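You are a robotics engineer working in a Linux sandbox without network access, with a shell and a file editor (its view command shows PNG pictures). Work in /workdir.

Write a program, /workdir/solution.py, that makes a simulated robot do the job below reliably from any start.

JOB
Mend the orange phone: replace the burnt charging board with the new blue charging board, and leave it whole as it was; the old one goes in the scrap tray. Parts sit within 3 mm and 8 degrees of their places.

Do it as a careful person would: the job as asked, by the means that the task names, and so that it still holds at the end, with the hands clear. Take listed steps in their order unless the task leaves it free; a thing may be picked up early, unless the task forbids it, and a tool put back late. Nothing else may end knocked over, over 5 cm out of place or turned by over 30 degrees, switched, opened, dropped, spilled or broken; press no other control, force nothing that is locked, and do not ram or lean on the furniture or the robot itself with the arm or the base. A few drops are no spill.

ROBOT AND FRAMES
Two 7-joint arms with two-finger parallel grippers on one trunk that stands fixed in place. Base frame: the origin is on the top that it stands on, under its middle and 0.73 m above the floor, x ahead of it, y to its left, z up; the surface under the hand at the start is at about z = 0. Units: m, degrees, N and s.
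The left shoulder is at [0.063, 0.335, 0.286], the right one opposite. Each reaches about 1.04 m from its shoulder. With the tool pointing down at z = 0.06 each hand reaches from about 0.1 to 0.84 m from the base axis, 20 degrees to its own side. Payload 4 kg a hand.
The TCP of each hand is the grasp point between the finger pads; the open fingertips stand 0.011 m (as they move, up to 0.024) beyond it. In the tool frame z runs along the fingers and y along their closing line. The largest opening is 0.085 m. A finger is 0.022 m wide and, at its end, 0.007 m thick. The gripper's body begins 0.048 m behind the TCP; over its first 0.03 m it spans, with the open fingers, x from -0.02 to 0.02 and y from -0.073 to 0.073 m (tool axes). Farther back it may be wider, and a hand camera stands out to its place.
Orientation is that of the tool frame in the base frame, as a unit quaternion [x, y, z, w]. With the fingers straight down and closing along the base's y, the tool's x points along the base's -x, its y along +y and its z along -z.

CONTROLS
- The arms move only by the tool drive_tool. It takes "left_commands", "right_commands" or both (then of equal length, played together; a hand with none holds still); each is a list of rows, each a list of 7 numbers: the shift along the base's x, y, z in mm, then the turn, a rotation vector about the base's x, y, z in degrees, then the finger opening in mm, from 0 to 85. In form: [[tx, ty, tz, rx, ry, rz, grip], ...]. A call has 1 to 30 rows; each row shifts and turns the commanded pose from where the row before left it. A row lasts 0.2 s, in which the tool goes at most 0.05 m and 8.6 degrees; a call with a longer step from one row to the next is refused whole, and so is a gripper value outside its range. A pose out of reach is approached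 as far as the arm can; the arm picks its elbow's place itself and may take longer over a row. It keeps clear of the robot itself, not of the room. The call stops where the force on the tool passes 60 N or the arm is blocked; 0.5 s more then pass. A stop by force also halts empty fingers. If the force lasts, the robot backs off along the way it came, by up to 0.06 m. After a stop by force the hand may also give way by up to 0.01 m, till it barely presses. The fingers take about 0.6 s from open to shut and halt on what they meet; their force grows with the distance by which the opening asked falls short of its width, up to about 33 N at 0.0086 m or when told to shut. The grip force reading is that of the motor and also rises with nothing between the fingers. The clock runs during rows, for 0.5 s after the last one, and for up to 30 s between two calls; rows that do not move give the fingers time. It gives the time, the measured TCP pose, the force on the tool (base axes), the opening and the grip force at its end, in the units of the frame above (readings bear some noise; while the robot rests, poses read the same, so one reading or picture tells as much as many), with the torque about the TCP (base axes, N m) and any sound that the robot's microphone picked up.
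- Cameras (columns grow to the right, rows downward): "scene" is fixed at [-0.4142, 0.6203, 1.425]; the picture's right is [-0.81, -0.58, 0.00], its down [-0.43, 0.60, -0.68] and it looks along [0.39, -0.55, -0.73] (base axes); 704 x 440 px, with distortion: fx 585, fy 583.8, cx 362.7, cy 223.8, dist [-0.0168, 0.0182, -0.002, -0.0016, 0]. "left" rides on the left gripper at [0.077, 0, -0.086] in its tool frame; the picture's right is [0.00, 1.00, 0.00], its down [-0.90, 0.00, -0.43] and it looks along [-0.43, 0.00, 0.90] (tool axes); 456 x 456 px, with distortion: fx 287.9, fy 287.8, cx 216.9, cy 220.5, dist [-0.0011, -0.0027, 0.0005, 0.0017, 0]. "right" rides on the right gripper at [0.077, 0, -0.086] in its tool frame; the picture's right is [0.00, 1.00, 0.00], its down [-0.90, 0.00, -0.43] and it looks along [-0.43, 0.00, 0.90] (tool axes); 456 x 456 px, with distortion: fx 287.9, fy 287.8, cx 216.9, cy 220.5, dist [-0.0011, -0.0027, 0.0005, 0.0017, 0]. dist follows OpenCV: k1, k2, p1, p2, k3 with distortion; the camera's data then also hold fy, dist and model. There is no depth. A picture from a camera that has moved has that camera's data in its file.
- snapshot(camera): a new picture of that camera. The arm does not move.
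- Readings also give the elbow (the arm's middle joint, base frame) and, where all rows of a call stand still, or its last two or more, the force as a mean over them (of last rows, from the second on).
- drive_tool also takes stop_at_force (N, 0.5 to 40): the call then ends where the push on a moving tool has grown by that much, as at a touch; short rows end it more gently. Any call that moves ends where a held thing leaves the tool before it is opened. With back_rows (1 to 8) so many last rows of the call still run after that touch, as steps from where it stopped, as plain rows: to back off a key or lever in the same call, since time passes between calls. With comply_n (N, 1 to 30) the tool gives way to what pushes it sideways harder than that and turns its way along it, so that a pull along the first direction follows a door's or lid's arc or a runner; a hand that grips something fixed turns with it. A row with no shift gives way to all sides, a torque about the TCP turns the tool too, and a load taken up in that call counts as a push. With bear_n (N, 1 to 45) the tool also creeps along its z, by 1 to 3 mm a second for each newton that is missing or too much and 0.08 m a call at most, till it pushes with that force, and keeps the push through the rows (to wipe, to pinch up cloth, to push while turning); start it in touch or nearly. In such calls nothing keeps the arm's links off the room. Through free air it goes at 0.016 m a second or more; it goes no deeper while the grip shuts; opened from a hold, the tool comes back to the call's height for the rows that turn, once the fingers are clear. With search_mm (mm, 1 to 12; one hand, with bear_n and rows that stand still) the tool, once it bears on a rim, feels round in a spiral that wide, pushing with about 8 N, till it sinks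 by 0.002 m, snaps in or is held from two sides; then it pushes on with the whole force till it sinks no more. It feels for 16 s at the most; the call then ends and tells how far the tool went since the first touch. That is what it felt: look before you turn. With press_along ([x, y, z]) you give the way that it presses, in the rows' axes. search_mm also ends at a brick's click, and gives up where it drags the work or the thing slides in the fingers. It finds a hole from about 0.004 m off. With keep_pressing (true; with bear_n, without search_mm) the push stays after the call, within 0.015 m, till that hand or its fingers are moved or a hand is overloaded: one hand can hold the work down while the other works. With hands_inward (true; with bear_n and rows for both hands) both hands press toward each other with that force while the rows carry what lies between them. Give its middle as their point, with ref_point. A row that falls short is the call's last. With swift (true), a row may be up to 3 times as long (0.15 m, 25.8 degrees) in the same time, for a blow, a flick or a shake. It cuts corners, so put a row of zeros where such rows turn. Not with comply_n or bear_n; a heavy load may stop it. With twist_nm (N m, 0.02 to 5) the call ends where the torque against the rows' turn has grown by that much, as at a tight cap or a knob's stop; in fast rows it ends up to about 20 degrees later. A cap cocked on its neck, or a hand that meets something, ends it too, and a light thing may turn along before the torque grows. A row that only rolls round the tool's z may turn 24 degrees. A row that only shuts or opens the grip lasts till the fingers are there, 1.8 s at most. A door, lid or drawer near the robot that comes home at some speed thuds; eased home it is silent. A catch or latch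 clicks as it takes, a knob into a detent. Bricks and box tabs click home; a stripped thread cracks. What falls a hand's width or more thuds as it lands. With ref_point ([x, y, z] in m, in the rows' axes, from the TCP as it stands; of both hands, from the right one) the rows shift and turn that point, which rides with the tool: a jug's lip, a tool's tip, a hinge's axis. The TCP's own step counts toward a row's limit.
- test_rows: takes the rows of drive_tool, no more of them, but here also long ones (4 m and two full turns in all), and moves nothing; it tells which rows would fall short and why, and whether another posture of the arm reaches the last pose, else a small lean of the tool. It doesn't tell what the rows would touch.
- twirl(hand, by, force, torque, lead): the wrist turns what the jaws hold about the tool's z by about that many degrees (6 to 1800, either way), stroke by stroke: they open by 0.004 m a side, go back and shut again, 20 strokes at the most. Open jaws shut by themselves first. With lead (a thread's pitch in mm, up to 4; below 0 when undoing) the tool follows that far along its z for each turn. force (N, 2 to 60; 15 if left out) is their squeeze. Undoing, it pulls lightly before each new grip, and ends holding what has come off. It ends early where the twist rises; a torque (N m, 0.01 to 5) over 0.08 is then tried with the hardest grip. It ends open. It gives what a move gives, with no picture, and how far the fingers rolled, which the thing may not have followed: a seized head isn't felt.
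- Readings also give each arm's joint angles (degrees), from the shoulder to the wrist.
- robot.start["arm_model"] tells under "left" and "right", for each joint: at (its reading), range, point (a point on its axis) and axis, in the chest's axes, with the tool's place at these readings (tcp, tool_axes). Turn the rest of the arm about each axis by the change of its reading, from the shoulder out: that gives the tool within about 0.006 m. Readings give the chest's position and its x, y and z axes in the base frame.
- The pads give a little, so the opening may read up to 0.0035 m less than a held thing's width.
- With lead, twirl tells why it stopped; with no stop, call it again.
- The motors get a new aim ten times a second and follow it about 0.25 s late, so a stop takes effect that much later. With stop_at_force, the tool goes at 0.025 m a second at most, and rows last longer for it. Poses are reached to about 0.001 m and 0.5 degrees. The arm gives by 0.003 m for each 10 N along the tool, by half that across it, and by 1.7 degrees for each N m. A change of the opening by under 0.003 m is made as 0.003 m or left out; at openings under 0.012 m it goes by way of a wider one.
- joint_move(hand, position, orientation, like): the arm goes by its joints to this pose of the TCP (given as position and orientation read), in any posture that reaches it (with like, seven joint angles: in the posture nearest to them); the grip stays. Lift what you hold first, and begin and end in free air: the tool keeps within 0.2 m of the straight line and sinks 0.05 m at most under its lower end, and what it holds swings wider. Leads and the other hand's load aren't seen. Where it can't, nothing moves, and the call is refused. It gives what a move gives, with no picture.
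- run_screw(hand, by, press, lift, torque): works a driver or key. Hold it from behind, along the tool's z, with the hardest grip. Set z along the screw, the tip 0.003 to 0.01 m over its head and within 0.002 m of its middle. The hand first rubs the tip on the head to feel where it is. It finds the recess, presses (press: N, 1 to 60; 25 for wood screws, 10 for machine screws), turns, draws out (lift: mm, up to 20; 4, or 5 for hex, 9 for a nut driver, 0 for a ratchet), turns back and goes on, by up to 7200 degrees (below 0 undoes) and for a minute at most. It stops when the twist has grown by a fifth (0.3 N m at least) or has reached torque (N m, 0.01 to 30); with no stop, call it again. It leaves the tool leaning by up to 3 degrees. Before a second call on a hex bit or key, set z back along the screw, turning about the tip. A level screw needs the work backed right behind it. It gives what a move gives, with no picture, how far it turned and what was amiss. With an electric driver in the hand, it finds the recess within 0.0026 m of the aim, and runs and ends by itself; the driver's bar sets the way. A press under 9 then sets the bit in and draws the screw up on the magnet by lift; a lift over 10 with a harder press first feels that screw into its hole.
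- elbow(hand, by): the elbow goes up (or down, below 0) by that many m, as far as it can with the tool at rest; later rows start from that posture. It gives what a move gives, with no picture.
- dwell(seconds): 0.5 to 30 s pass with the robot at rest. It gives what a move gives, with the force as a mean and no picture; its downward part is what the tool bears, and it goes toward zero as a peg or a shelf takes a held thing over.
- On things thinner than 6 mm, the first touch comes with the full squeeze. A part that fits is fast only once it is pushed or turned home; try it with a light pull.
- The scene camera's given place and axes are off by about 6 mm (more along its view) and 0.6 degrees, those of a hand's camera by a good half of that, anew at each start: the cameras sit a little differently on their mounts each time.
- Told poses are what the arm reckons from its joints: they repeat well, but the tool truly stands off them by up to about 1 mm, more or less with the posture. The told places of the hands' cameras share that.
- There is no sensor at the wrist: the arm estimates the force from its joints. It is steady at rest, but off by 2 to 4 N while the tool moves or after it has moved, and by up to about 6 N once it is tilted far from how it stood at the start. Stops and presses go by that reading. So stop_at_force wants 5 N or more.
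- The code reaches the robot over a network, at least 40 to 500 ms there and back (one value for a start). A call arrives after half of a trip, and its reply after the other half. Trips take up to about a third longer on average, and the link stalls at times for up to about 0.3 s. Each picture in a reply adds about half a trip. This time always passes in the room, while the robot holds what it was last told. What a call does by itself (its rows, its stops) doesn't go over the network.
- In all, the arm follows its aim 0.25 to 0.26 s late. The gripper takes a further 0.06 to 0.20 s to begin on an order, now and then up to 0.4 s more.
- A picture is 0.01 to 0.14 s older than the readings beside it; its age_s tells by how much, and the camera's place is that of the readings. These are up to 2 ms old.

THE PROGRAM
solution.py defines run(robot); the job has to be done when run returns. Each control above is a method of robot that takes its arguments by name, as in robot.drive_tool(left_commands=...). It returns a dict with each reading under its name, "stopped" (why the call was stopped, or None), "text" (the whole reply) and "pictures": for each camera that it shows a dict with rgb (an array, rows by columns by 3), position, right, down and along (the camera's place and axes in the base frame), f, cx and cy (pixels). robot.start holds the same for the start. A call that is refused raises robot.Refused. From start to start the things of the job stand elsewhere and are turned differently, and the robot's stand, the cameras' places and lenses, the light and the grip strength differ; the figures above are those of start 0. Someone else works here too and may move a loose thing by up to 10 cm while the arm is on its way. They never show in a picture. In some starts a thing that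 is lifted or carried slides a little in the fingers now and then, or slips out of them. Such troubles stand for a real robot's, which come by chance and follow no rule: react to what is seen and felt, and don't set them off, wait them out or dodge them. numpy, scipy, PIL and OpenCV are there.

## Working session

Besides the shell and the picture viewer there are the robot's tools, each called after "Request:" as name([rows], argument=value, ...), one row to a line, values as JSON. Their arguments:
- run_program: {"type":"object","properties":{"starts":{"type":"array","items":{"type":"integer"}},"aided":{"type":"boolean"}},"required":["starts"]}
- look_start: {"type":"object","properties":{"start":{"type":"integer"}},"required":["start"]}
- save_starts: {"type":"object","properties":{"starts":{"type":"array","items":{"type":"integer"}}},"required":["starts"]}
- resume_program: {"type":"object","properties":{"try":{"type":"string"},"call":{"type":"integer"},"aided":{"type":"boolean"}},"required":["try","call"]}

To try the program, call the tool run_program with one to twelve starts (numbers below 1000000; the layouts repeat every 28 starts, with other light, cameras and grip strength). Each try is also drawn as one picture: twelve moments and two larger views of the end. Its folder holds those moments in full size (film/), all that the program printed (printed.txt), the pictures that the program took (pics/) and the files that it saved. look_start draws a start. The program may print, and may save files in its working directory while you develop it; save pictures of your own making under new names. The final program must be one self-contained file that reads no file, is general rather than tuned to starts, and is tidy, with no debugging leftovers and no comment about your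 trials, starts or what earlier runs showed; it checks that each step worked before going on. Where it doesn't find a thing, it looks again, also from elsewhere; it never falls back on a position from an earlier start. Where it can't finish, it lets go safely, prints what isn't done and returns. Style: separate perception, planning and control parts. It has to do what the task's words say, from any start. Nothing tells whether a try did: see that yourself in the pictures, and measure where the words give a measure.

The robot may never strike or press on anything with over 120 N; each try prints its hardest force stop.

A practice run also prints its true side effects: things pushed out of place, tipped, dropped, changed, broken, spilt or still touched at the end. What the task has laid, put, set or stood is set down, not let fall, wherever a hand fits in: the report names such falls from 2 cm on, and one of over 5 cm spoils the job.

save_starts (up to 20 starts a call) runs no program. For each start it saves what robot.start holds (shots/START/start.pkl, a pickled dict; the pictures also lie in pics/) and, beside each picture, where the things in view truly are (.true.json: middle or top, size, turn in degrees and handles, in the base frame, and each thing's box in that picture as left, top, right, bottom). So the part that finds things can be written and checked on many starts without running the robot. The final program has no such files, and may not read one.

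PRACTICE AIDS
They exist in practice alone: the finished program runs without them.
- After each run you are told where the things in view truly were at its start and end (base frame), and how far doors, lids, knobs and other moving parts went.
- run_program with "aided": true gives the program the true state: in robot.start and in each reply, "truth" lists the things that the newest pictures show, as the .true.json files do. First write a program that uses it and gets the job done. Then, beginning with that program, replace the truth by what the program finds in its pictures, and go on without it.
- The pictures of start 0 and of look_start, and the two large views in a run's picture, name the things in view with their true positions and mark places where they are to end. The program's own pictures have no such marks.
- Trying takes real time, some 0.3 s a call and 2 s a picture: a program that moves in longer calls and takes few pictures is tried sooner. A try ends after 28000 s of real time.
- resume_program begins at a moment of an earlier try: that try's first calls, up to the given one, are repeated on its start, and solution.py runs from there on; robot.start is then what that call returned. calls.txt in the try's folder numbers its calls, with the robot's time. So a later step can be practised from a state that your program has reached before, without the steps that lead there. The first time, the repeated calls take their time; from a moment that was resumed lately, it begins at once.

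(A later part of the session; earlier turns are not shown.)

View /workdir/tmp/m0.png

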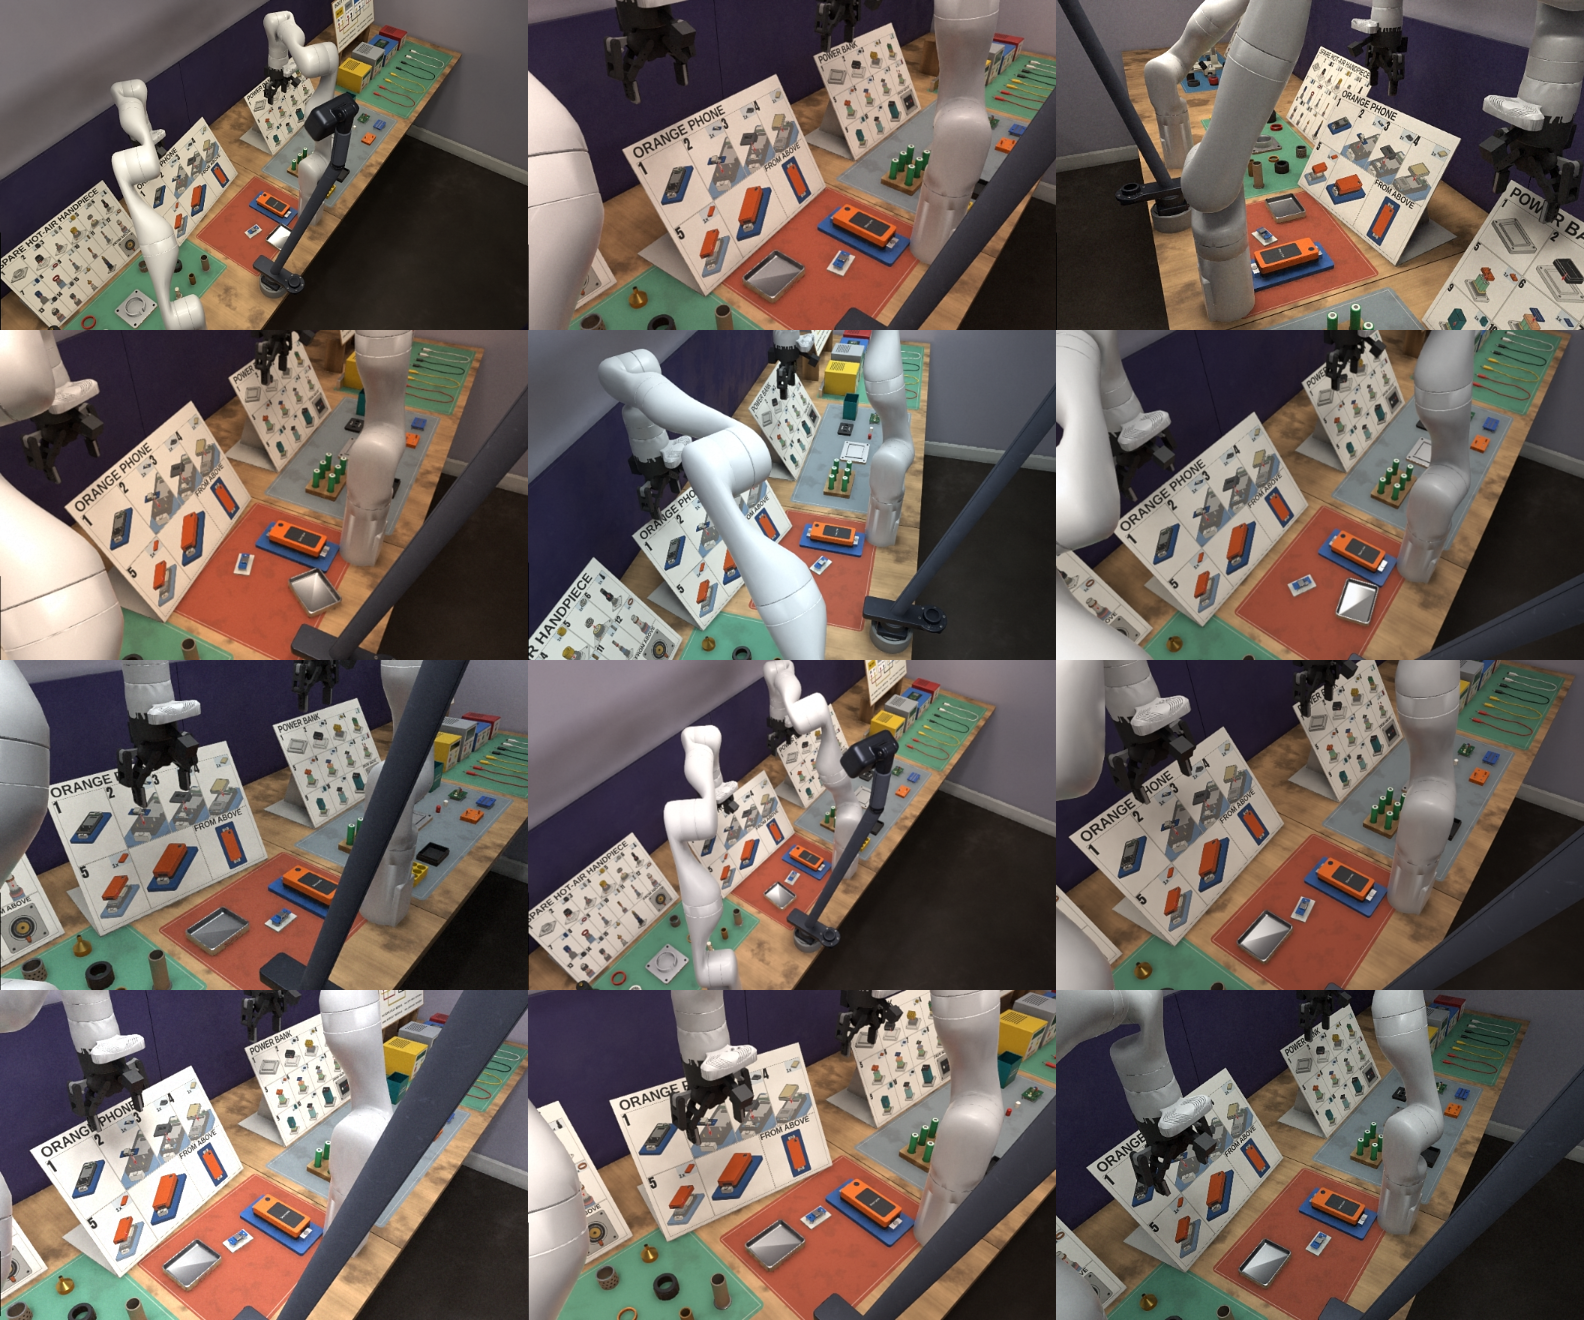

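```bash
cd /workdir; cat shots/39/pics/000_scene.true.json | python3 -c "
import json,sys
for t in json.load(sys.stdin)['things']: print(t)"
cat > lib0.py <<'E'
import numpy as np, cv2, json, pickle
from scipy.spatial.transform import Rotation as Rot

DOWN = Rot.from_quat([0, 1, 0, 0])
def down(yaw=0.0, pitch=0.0):
    """yaw about base z; pitch>0 tips the fingers toward the tool's -x"""
    return Rot.from_euler('z', yaw, degrees=True) * Rot.from_euler('y', -pitch, degrees=True) * DOWN
CAM_T = np.array([0.077, 0, -0.086]); CAM_A = np.array([-0.43, 0, 0.903])

class Arm:
    def __init__(s, robot, side):
        s.robot, s.side = robot, side
        s.take(robot.start); s.grip = 85.0 if s.opening > 0.08 else s.opening*1000
    def take(s, r):
        s.r = r
        s.p = np.array(r[s.side + '_position']); s.R = Rot.from_quat(r[s.side + '_orientation'])
        s.f = np.array(r[s.side + '_ft_force']); s.opening = r[s.side + '_opening']
    def rows(s, rows, **kw):
        r = s.robot.drive_tool(**{s.side + '_commands': [[float(v) for v in x] for x in rows]}, **kw)
        s.take(r); s.grip = rows[-1][6]
        print('  ', s.side, np.round(s.p*1000,1), 'F', s.f, 'T', r[s.side+'_ft_torque'], 'open', s.opening, r[s.side+'_gripper_force'], 'stop', r['stopped'], 'q', r[s.side+'_joint angles'], [l for l in r['text'].split('\n') if 'sound' in l], list(r.get('pictures',{})))
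        return r
    def go(s, p, R=None, grip=None, step=30, turn=8, hold=0, **kw):
        R = s.R if R is None else R
        grip = s.grip if grip is None else grip
        d = (np.array(p) - s.p) * 1000; w = (R * s.R.inv()).as_rotvec(degrees=True)
        n = int(max(1, np.ceil(np.linalg.norm(d) / step), np.ceil(np.linalg.norm(w) / turn)))
        rows = [[*(d / n), *(w / n), grip]] * n + [[0]*6+[grip]]*hold
        while rows:
            r = s.rows(rows[:30], **kw); rows = rows[30:]
            if r['stopped']: break
        return r
    def look(s, target, dist, R):
        return s.go(np.array(target) - R.apply(CAM_A) * dist - R.apply(CAM_T), R)
    def snap(s, name):
        r = s.robot.snapshot(camera=s.side); pic = r['pictures'][s.side]
        pickle.dump((pic, s.p, s.R.as_quat(), r.get('truth')), open(name + '.pkl', 'wb'))
        cv2.imwrite(name + '.png', pic['rgb'][..., ::-1])
        return pic
E
cat > exp1.py <<'E'
def run(robot):
    L = Arm(robot, 'left')
    c = np.array([0.499, -0.122, 0.133]); yaw = 7
    ey = Rot.from_euler('z', yaw, degrees=True).apply([0,1,0]); eu = Rot.from_euler('z', yaw, degrees=True).apply([0.59,0,0.81])
    L.go([0.54, -0.01, 0.36])
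    L.go([0.33, -0.05, 0.36])
    print(L.r['text'])
    R = down(yaw, 28)
    L.look(c, 0.33, R); L.snap('leaf_all')
    k=0
    for u, ys in ((0.03,(0.14,0.05,-0.05,-0.14)),(-0.07,(-0.12,0.0,0.12))):
        for y in ys:
            L.look(c + ey*y + eu*u, 0.18, R); L.snap(f'leaf_{k}'); k+=1
    L.go([0.3,-0.1,0.25], down(0))
    L.look([0.2,-0.2,0.02], 0.33, down(0,-15)); L.snap('over')
    L.look([0.195,-0.275,0.03], 0.19, down(0)); L.snap('ph0')
    L.look([0.195,-0.275,0.03], 0.19, down(-90)); L.snap('ph1')
    L.look([0.195,-0.275,0.03], 0.19, down(-90,30)); L.snap('ph2')
    L.look([0.195,-0.141,0.02], 0.17, down(-90,0)); L.snap('nb')
E
cat lib0.py exp1.py > solution.py
```

```text
{'name': 'new blue charging board', 'centre': [0.19, -0.172, 0.018], 'size': [0.044, 0.019, 0.009], 'yaw': -92.0, 'tilt': 0, 'foot_top_z': [0.014, 0.023], 'box': [350, 321, 377, 343]}
{'name': 'orange back cover', 'centre': [0.195, -0.275, 0.034], 'size': [0.056, 0.126, 0.016], 'yaw': -90.0, 'tilt': 0, 'foot_top_z': [0.026, 0.042], 'box': [354, 261, 437, 311]}
{'name': 'scrap', 'top': [0.265, -0.065, 0.004], 'size': [0.094, 0.074], 'yaw': -90.0}
{'name': 'leaflet', 'centre': [0.516, -0.161, 0.133], 'size': [0.42, 0.193, 0.265], 'yaw': -86.0, 'tilt': 0, 'foot_top_z': [0.0, 0.265], 'box': [25, 91, 315, 372]}
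{'name': 'scrap tray', 'centre': [0.265, -0.065, 0.009], 'size': [0.1, 0.08, 0.018], 'yaw': -90.0, 'tilt': 0, 'foot_top_z': [0.0, 0.018], 'box': [237, 327, 321, 395]}
{'name': 'steel barrel', 'centre': [0.24, 0.085, 0.037], 'size': [0.031, 0.031, 0.074], 'yaw': -90.0, 'tilt': 0, 'foot_top_z': [0.0, 0.074], 'box': [197, 400, 232, 450]}
{'name': 'brass nozzle', 'centre': [0.42, 0.13, 0.019], 'size': [0.031, 0.031, 0.037], 'yaw': -90.0, 'tilt': 0, 'foot_top_z': [0.0, 0.037], 'box': [79, 389, 107, 420]}
{'name': 'knurled ring nut', 'centre': [0.33, 0.145, 0.014], 'size': [0.042, 0.042, 0.027], 'yaw': -90.0, 'tilt': 0, 'foot_top_z': [0.0, 0.027], 'box': [105, 424, 148, 450]}
{'name': 'mica sleeve', 'centre': [0.24, 0.155, 0.025], 'size': [0.02, 0.02, 0.05], 'yaw': -90.0, 'tilt': 0, 'foot_top_z': [0.0, 0.05]}
{'name': 'green round cell', 'centre': [0.242, -0.496, 0.037], 'size': [0.018, 0.018, 0.065], 'yaw': -90.0, 'tilt': 0, 'foot_top_z': [0.004, 0.069], 'box': [425, 200, 435, 228]}
{'name': 'green round cell', 'centre': [0.242, -0.54, 0.037], 'size': [0.018, 0.018, 0.065], 'yaw': -90.0, 'tilt': 0, 'foot_top_z': [0.004, 0.069], 'box': [434, 191, 445, 218]}
{'name': 'green round cell', 'centre': [0.242, -0.584, 0.037], 'size': [0.018, 0.018, 0.065], 'yaw': -90.0, 'tilt': 0, 'foot_top_z': [0.004, 0.069], 'box': [444, 182, 454, 208]}
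{'name': 'perforated heat guard', 'centre': [0.42, 0.215, 0.016], 'size': [0.033, 0.033, 0.032], 'yaw': -90.0, 'tilt': 0, 'foot_top_z': [0.0, 0.032], 'box': [6, 431, 46, 450]}
{'name': 'green round cell', 'centre': [0.198, -0.496, 0.037], 'size': [0.018, 0.018, 0.065], 'yaw': -90.0, 'tilt': 0, 'foot_top_z': [0.004, 0.069], 'box': [444, 206, 457, 234]}
{'name': 'green round cell', 'centre': [0.198, -0.54, 0.037], 'size': [0.018, 0.018, 0.065], 'yaw': -90.0, 'tilt': 0, 'foot_top_z': [0.004, 0.069], 'box': [455, 196, 465, 224]}
{'name': 'white rest block', 'centre': [0.19, -0.172, 0.007], 'size': [0.06, 0.036, 0.014], 'yaw': -92.0, 'tilt': 0, 'foot_top_z': [0.0, 0.014], 'box': [343, 322, 384, 355]}
```

Request:
run_program(starts=[0], aided=true)

```text
start 0: the program ran to its end; ended at 28 s after 29 calls; force stops 0; side effects: none; picture: runs/004_start0/film.png
truly, at the start (base frame, m): new blue charging board middle [0.195, -0.141, 0.018], turned -105.0 degrees; orange back cover middle [0.195, -0.275, 0.034], turned -90.0 degrees; scrap top [0.091, -0.177, 0.004], turned -93.0 degrees; leaflet middle [0.499, -0.122, 0.133], turned -83.0 degrees; green round cell middle [0.242, -0.54, 0.037], turned -90.0 degrees; green round cell middle [0.242, -0.496, 0.037], turned -90.0 degrees; brass nozzle middle [0.42, 0.13, 0.019], turned -90.0 degrees; green round cell middle [0.242, -0.584, 0.037], turned -90.0 degrees; green round cell middle [0.198, -0.54, 0.037], turned -90.0 degrees; green round cell middle [0.198, -0.496, 0.037], turned -90.0 degrees; green round cell middle [0.198, -0.584, 0.037], turned -90.0 degrees; leaflet middle [0.464, -0.73, 0.133], turned -90.0 degrees; wooden cell block middle [0.22, -0.54, 0.008], turned -90.0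 degrees; perforated heat guard middle [0.42, 0.215, 0.016], turned -90.0 degrees; knurled ring nut middle [0.33, 0.145, 0.014], turned -90.0 degrees; steel barrel middle [0.24, 0.085, 0.037], turned -90.0 degrees
truly, at the end (base frame, m): new blue charging board middle [0.195, -0.141, 0.018], turned -105.0 degrees; orange back cover middle [0.195, -0.275, 0.034], turned -90.0 degrees; scrap top [0.091, -0.177, 0.004], turned -93.0 degrees; white rest block middle [0.195, -0.141, 0.007], turned -105.0 degrees; scrap tray middle [0.091, -0.177, 0.009], turned -93.0 degrees; steel barrel middle [0.24, 0.085, 0.037], turned -90.0 degrees; leaflet middle [0.499, -0.122, 0.133], turned -83.0 degrees; mica sleeve middle [0.24, 0.155, 0.025], turned -90.0 degrees; green round cell middle [0.242, -0.54, 0.037], turned -90.0 degrees; green round cell middle [0.242, -0.496, 0.037], turned -90.0 degrees; green round cell middle [0.242, -0.584, 0.037], turned -90.0 degrees; green round cell middle [0.198, -0.54, 0.037], turned -90.0 degrees; green round cell middle [0.198, -0.496, 0.037], turned -90.0 degrees; green round cell middle [0.198, -0.584, 0.037], turned -90.0 degrees; leaflet middle [0.464, -0.73, 0.133], turned -90.0 degrees; wooden cell block middle [0.22, -0.54, 0.008], turned -90.0 degrees
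, 1.0, 0.001, 0.001]
right_ft_force: [0.0, -0.2, 0.1]
right_ft_torque: [0.01, 0.02, 0.0]
right_opening: 0.0851
right_gripper_force: 0.1
right_joint angles: [-15.0, 4.6, 20.6, 94.2, -1.8, 81.5, -144.2]
right_elbow: [0.093, -0.3449, 0.7049]
left joints allow a turn about the tool's z of: [60.0, -340.0]
chest position: [0.0, 0.0001, 0.2859]
chest axes: [[1.0, 0.0, 0.0], [0.0, 1.0, 0.0], [0.0, 0.0, 1.0]]
   left [ 343.3 -141.5  291.1] F [-1.6  0.9 -0.6] T [-0.09, -0.07, -0.12] open 0.0851 0.0 stop None q [70.7, 29.7, -5.1, 76.4, 31.5, 72.6, 88.3] [] []
   left [464.5  15.4 223.7] F [-2.8 -0.4 -0.6] T [0.14, -0.45, 0.01] open 0.0851 0.0 stop None q [51.6, 22.6, -0.2, 101.7, 34.4, 45.6, 99.3] [] []
   left [474.1 -75.6 223.9] F [-0.8  1.3 -1. ] T [-0.13, -0.07, -0.14] open 0.0851 0.0 stop None q [56.1, 32.2, -2.2, 85.2, 33.0, 54.8, 97.6] [] []
   left [ 485.9 -173.4  224.4] F [-2.1  2.3 -1. ] T [-0.15, -0.25, -0.2] open 0.0851 0.2 stop None q [59.9, 44.2, -3.6, 62.6, 31.6, 66.3, 99.6] [] []
   left [ 497.4 -263.9  224.8] F [ 0.2  2.  -0.5] T [-0.26, 0.28, -0.23] open 0.0851 0.1 stop None q [63.4, 59.6, -3.9, 30.7, 30.4, 81.4, 105.3] [] []
   left [ 437.3 -250.4  145.3] F [-0.9  0.3 -0.5] T [0.14, -0.05, -0.12] open 0.0851 0.0 stop None q [68.2, 55.1, -1.2, 55.2, 31.4, 65.4, 91.7] [] []
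   left [ 422.  -131.   143.3] F [-1.4  0.1 -1.8] T [0.16, -0.4, -0.27] open 0.0851 0.0 stop None q [64.9, 40.7, -0.5, 85.9, 35.3, 50.2, 85.7] [] []
   left [406.8 -12.1 142.7] F [-1.2  0.3  0. ] T [0.15, -0.27, 0.04] open 0.0851 0.1 stop None q [63.6, 29.3, 4.3, 109.4, 41.3, 37.5, 80.6] [] []
   left [ 300.5 -100.2  250.4] F [-0.6 -1.7  0.7] T [0.35, -0.07, 0.03] open 0.0851 0.0 stop None q [50.2, 29.0, -17.0, 80.1, 8.6, 72.5, 112.3] [] []
   left [ 191.4 -201.3  241.6] F [ 1.6  0.3 -0.3] T [0.09, 0.39, -0.01] open 0.0851 0.1 stop None q [58.5, 40.7, -20.3, 63.7, -1.0, 81.3, 105.4] [] []
   left [ 191.3 -271.9  120.4] F [-0.1 -0.1 -0.1] T [0.0, 0.13, 0.02] open 0.0851 0.0 stop None q [71.5, 51.8, -12.4, 61.4, 9.2, 67.9, 97.0] [] []
   left [ 194.9 -269.7  116. ] F [-0.2  0.8  0.5] T [-0.07, 0.04, -0.01] open 0.0851 0.1 stop None q [62.4, 55.3, -34.6, 62.4, 29.7, 69.9, 175.3] [] []
   left [ 194.2 -228.6  102. ] F [ 3.4  0.6 -1.4] T [-0.19, 0.25, -0.27] open 0.0851 0.2 stop None q [48.3, 41.2, -34.2, 108.4, 62.3, 12.9, 141.8] [] []
   left [ 195.4 -144.9   87.2] F [-1.  -0.2 -0.6] T [0.1, -0.09, -0.02] open 0.0851 0.1 stop None q [46.2, 49.4, -48.3, 93.1, 42.5, 57.3, 161.3] [] []
```

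```bash
cd /workdir; ls runs/004_start0 runs/004_start0/*/; cat > tmp/mont.py <<'E'
import sys,cv2,numpy as np
out,cols,scale=sys.argv[1],int(sys.argv[2]),float(sys.argv[3])
ims=[]
for f in sys.argv[4:]:
    rot=f.endswith(':r'); f=f[:-2] if rot else f
    im=cv2.imread(f)
    if rot: im=im[::-1,::-1]
    im=cv2.resize(im,None,fx=scale,fy=scale,interpolation=cv2.INTER_CUBIC if scale>1 else cv2.INTER_AREA)
    cv2.putText(im,'/'.join(f.split('/')[-2:])[-34:],(3,14),0,0.45,(0,255,255),1)
    ims.append(im)
h=max(i.shape[0] for i in ims); w=max(i.shape[1] for i in ims)
ims=[cv2.copyMakeBorder(i,0,h-i.shape[0],0,w-i.shape[1],0) for i in ims]
while len(ims)%cols: ims.append(np.zeros_like(ims[0]))
cv2.imwrite(out,np.vstack([np.hstack(ims[i:i+cols]) for i in range(0,len(ims),cols)]))
E
D=$(dirname $(find runs/004_start0 -name leaf_all.png)); python3 tmp/mont.py tmp/a.png 2 1.8 $D/leaf_{0,1,2,3}.png:r;  python3 tmp/mont.py tmp/b.png 2 1.8 $D/leaf_{6,5,4,all}.png:r; python3 tmp/mont.py tmp/c.png 2 1.8 $D/{ph0,ph1,ph2,nb}.png
```

```text
runs/004_start0:
calls.txt
film
film.png
leaf_0.pkl
leaf_0.png
leaf_1.pkl
leaf_1.png
leaf_2.pkl
leaf_2.png
leaf_3.pkl
leaf_3.png
leaf_4.pkl
leaf_4.png
leaf_5.pkl
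leaf_5.png
leaf_6.pkl
leaf_6.png
leaf_all.pkl
leaf_all.png
nb.pkl
nb.png
over.pkl
over.png
ph0.pkl
ph0.png
ph1.pkl
ph1.png
ph2.pkl
ph2.png
pics
printed.txt
solution.py

runs/004_start0/film/:
00_0s.png
01_0s.png
02_7s.png
03_7s.png
04_13s.png
05_13s.png
06_18s.png
07_18s.png
08_25s.png
09_25s.png
10_28s.png
11_28s.png

runs/004_start0/pics/:
000_left.json
000_left.png
000_right.json
000_right.png
000_scene.json
000_scene.png
004_left.json
004_left.png
007_left.json
007_left.png
009_left.json
009_left.png
011_left.json
011_left.png
013_left.json
013_left.png
016_left.json
016_left.png
018_left.json
018_left.png
020_left.json
020_left.png
024_left.json
024_left.png
026_left.json
026_left.png
029_left.json
029_left.png
031_left.json
031_left.png
033_left.json
033_left.png
```

View /workdir/tmp/a.png

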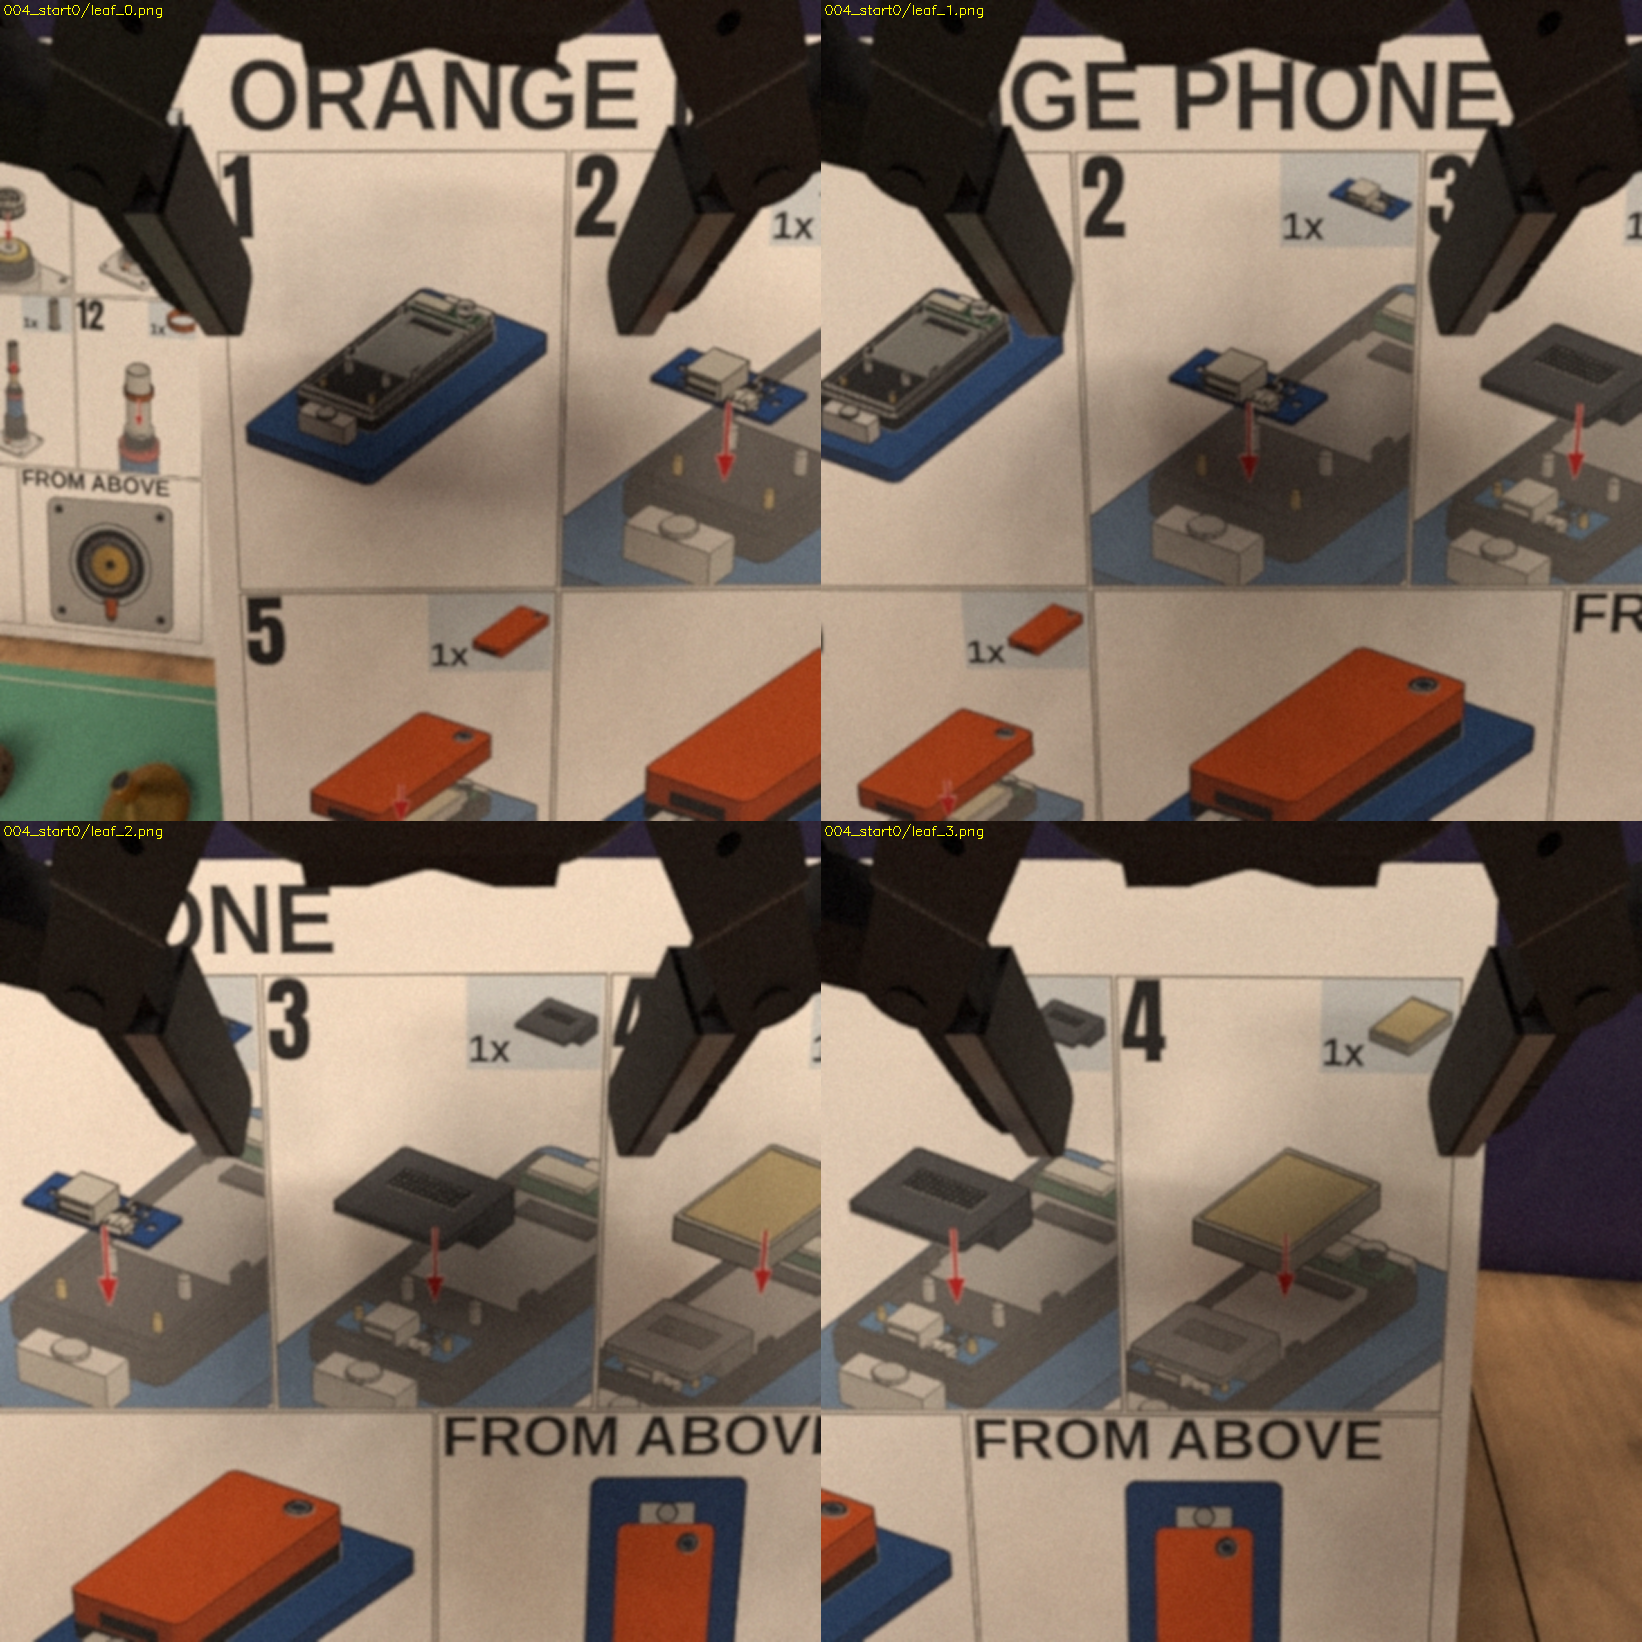

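View /workdir/tmp/b.png

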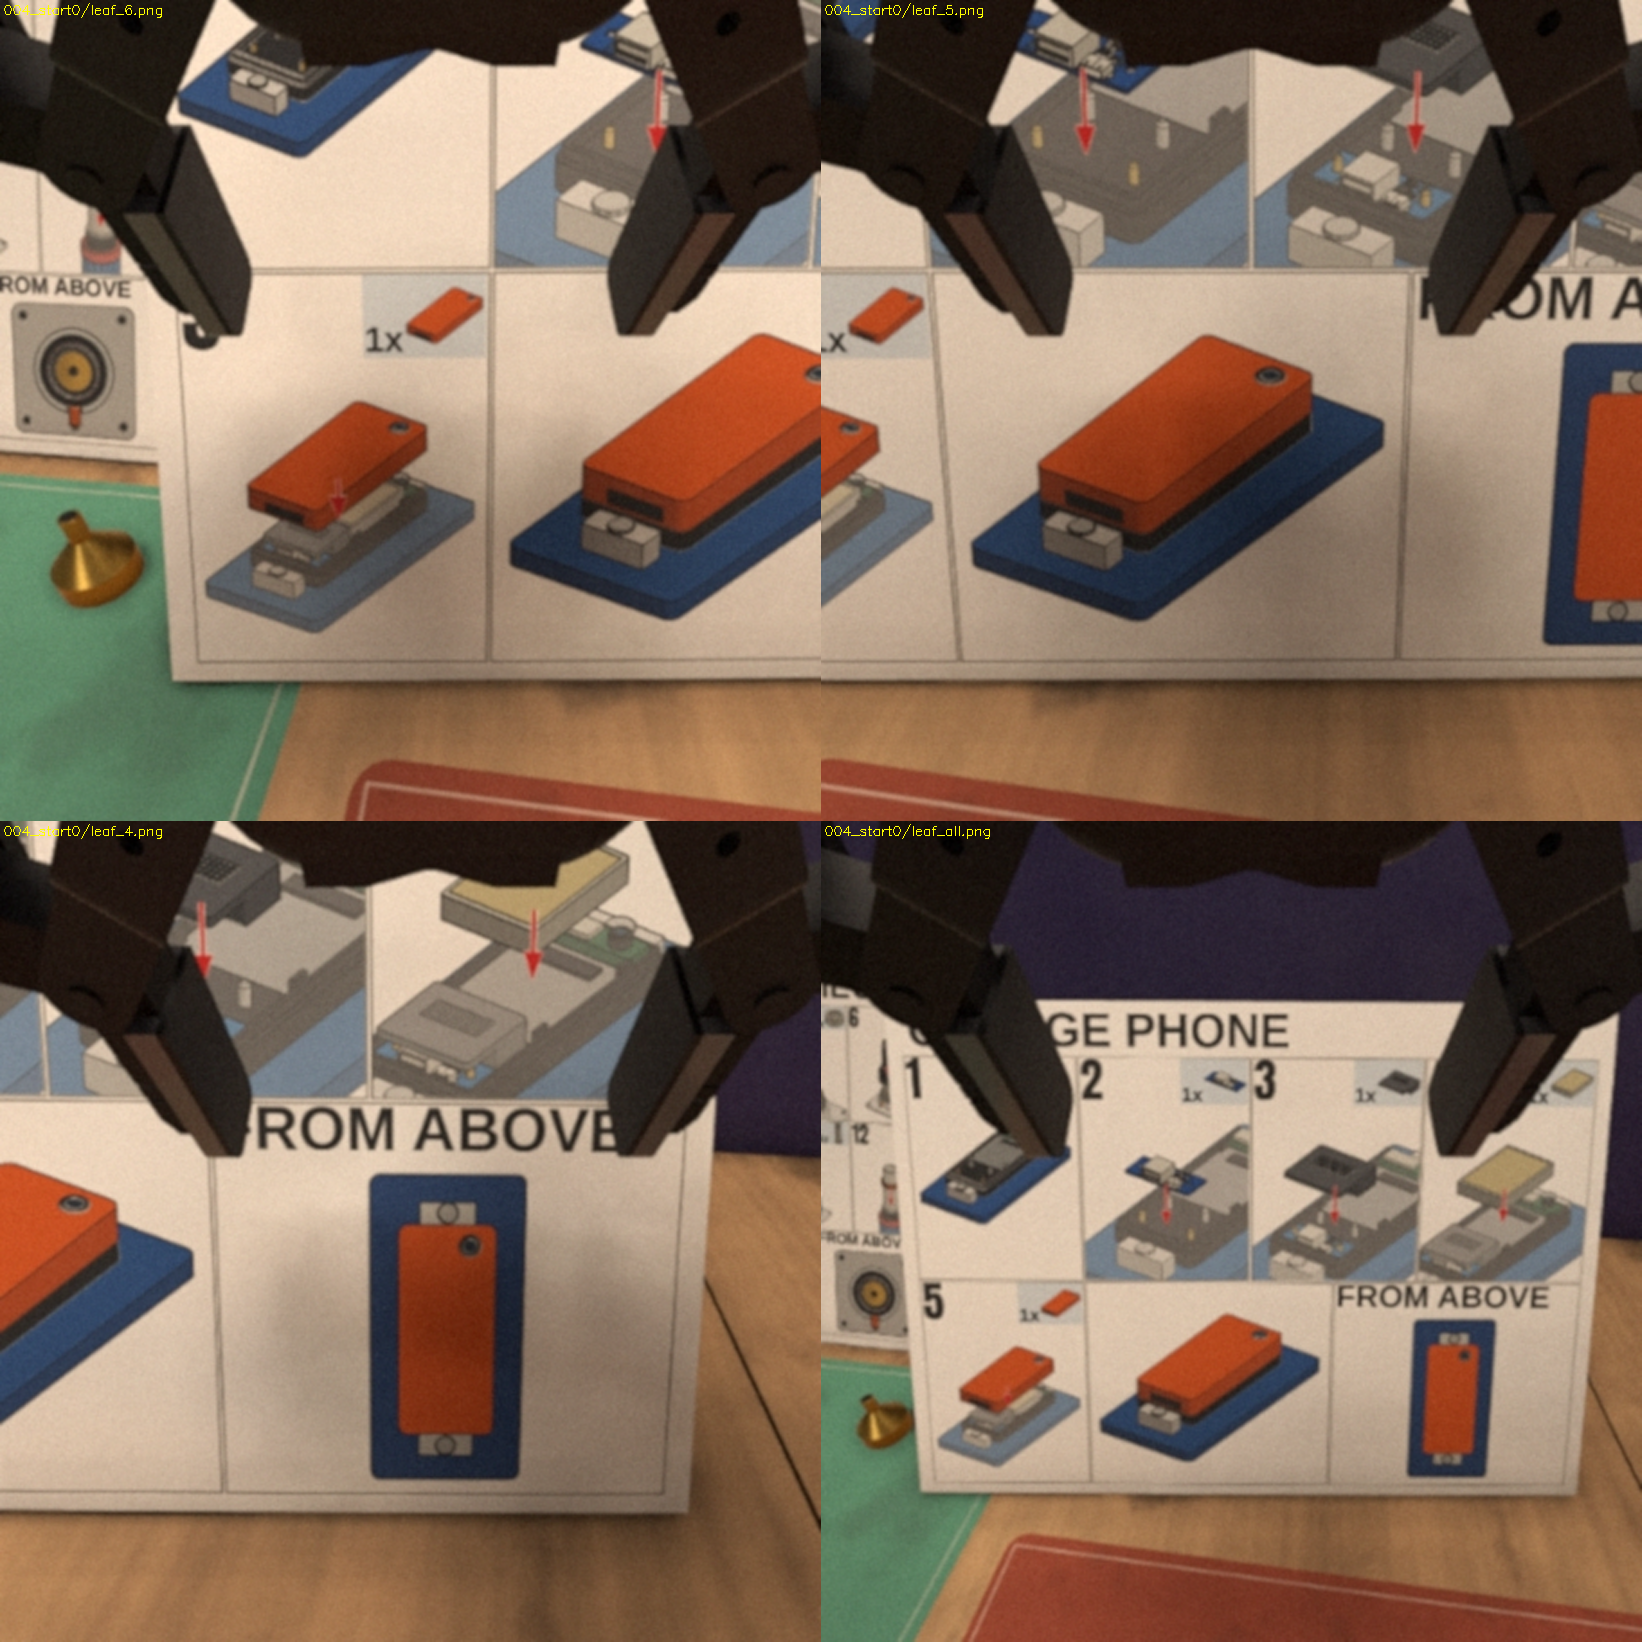

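View /workdir/tmp/c.png

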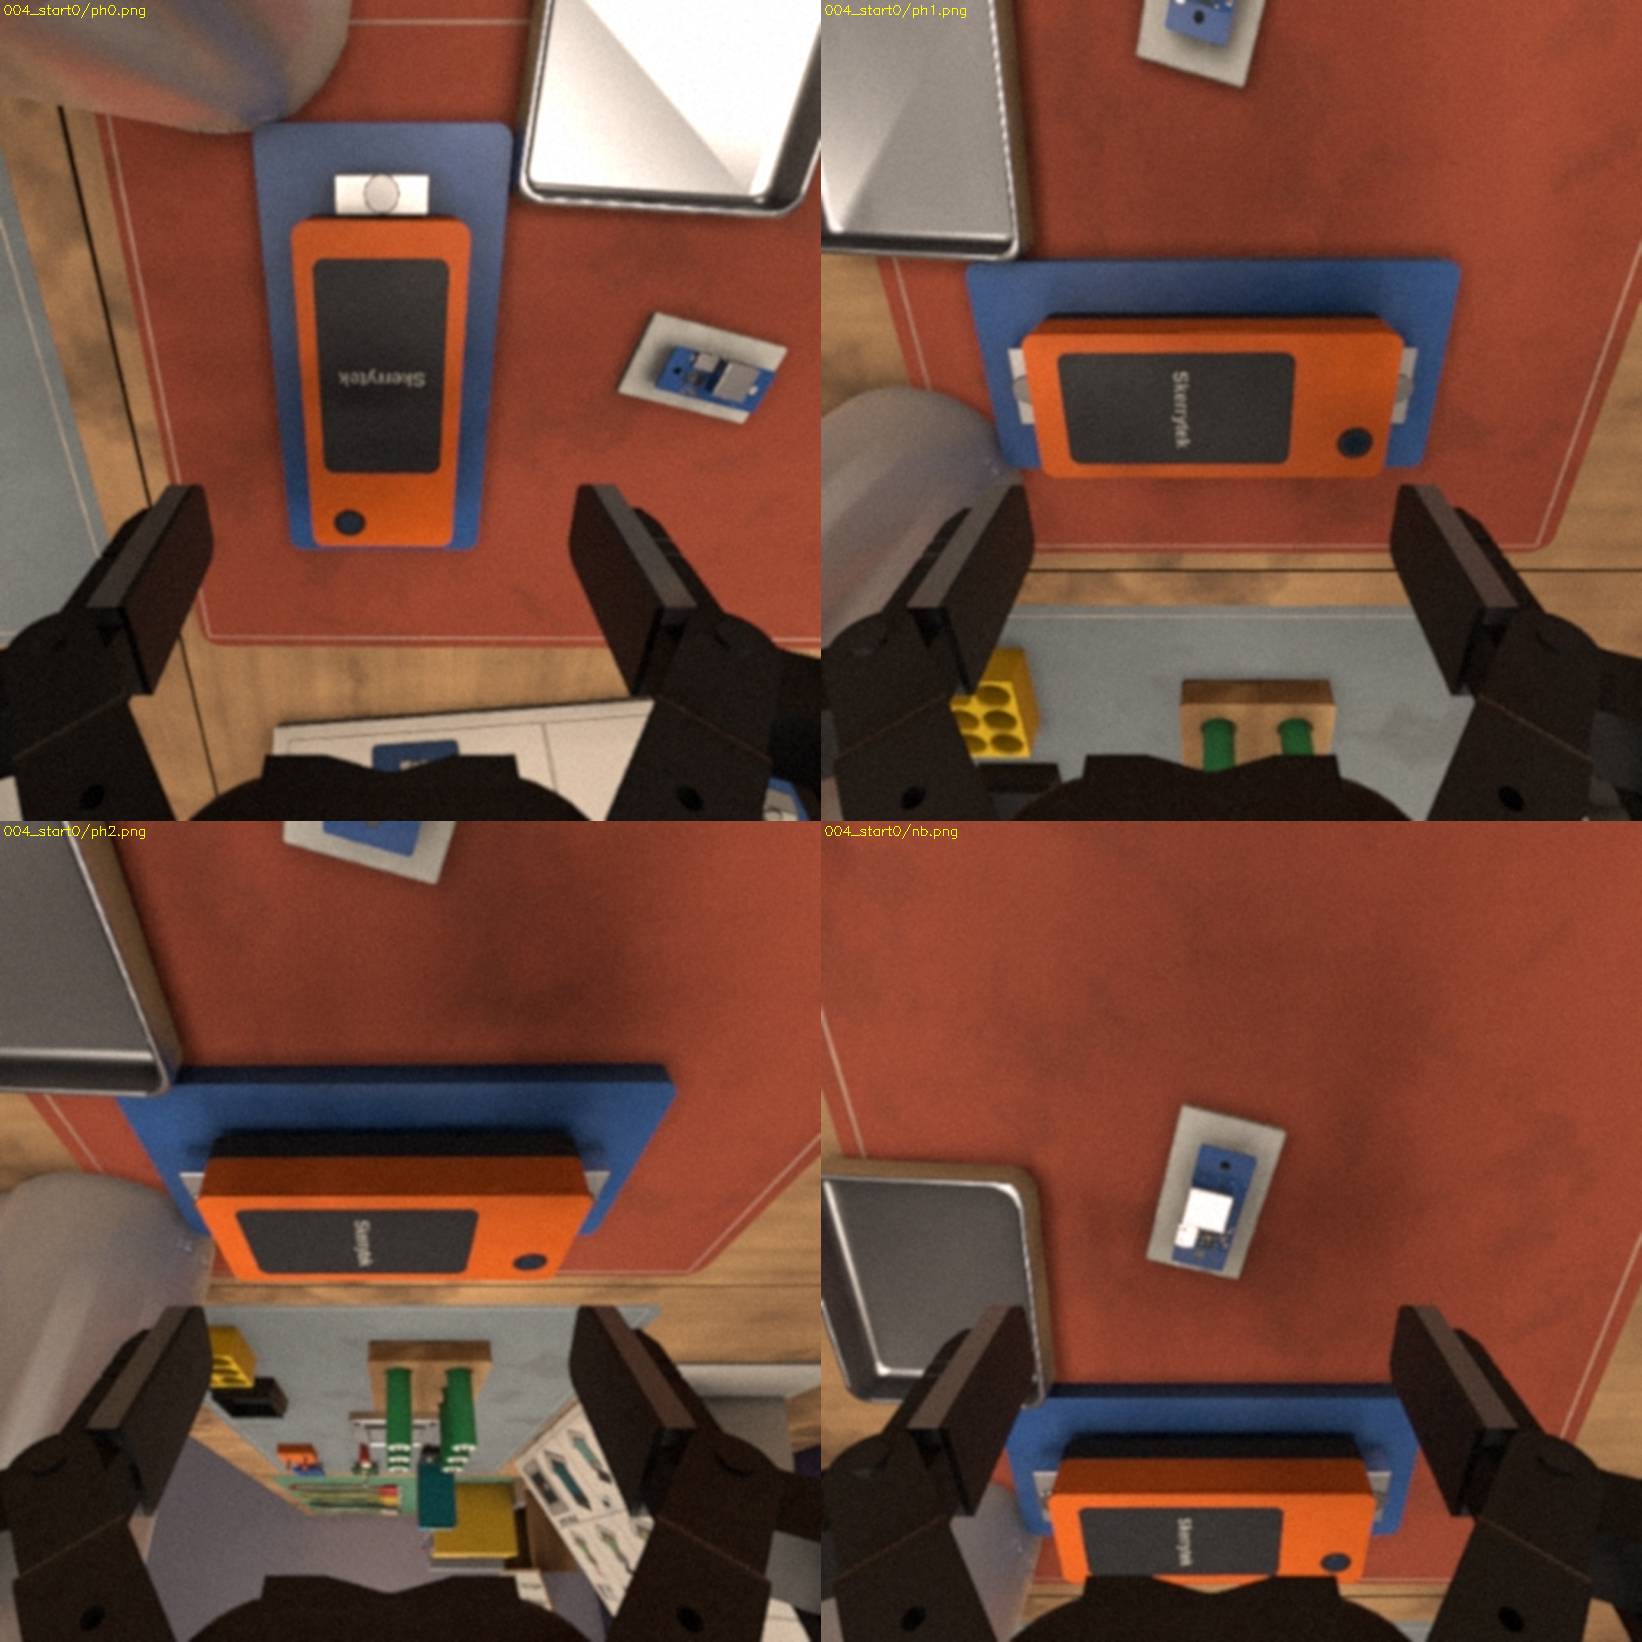

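```bash
cd /workdir; cat runs/004_start0/calls.txt | head -20; cat > exp2.py <<'E'
def test(A, p, R, tag):
    d = (np.array(p) - A.p) * 1000; w = (R * A.R.inv()).as_rotvec(degrees=True)
    try:
        r = A.robot.test_rows(**{A.side+'_commands': [[*map(float,d), *map(float,w), A.grip]]})
        print('TEST', tag, p, r['text'][:400].replace('\n',' | '))
    except Exception as e: print('TEST', tag, 'exc', e)
def tr(r, names=None):
    for t in r.get('truth') or []:
        if not any(k in t['name'] for k in ('cell','leaflet','barrel','nozzle','nut','sleeve','guard')): print('    ', {k:v for k,v in t.items() if k!='box'})
def run(robot):
    L = Arm(robot, 'left'); Rr = Arm(robot,'right')
    L.go([0.54, -0.01, 0.36])
    L.go([0.27, -0.15, 0.33], down(90))
    L.go([0.22, -0.25, 0.15], down(179.9))
    L.go([0.195, -0.275, 0.12], down(180))
    print(L.r['text'])
    for x in (0.17,0.16,0.15,0.14,0.13):
        test(L, [x,-0.275,0.045], down(180), 'L180')
    for x in (0.16,0.15,0.14):
        test(L, [x,-0.275,0.045], down(270), 'L270')
    L.snap('c0'); tr(L.r)
    L.go([0.195,-0.275,0.028+0.0202], grip=70, step=15)
    L.snap('c1')
    L.rows([[0,0,0,0,0,0,40]]*3)
    L.snap('c2')
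    for i in range(6):
        L.rows([[0,0,2,0,0,0,40]]+[[0,0,0,0,0,0,40]]*2)
    L.go([0.195,-0.275,0.12], step=15)
    L.snap('c3')
    L.go([0.25,-0.385,0.12])
    L.go([0.25,-0.385,0.035])
    L.go([0.25,-0.385,0.015], step=3, stop_at_force=6)
    L.rows([[0,0,0,0,0,0,75]]*2)
    L.go([0.25,-0.385,0.12])
    L.look([0.195,-0.275,0.03],0.19,down(180)); L.snap('in0')
    r = robot.snapshot(camera='scene'); tr(r)
    L.look([0.195,-0.275,0.03],0.17,down(180,-20)); L.snap('in1')
    L.look([0.18,-0.275,0.03],0.17,down(270,20)); L.snap('in2')
    tr(robot.snapshot(camera='left'))
E
cat lib0.py exp2.py > solution.py
```

```text
1 1.2 s drive_tool
2 3.4 s drive_tool
3 4.8 s drive_tool
4 4.8 s snapshot
5 6.9 s drive_tool
6 7.0 s snapshot
7 8.4 s drive_tool
8 8.5 s snapshot
9 9.9 s drive_tool
10 10.0 s snapshot
11 11.6 s drive_tool
12 11.7 s snapshot
13 13.1 s drive_tool
14 13.2 s snapshot
15 14.7 s drive_tool
16 14.8 s snapshot
17 16.2 s drive_tool
18 16.3 s snapshot
19 18.1 s drive_tool
20 19.7 s drive_tool
```

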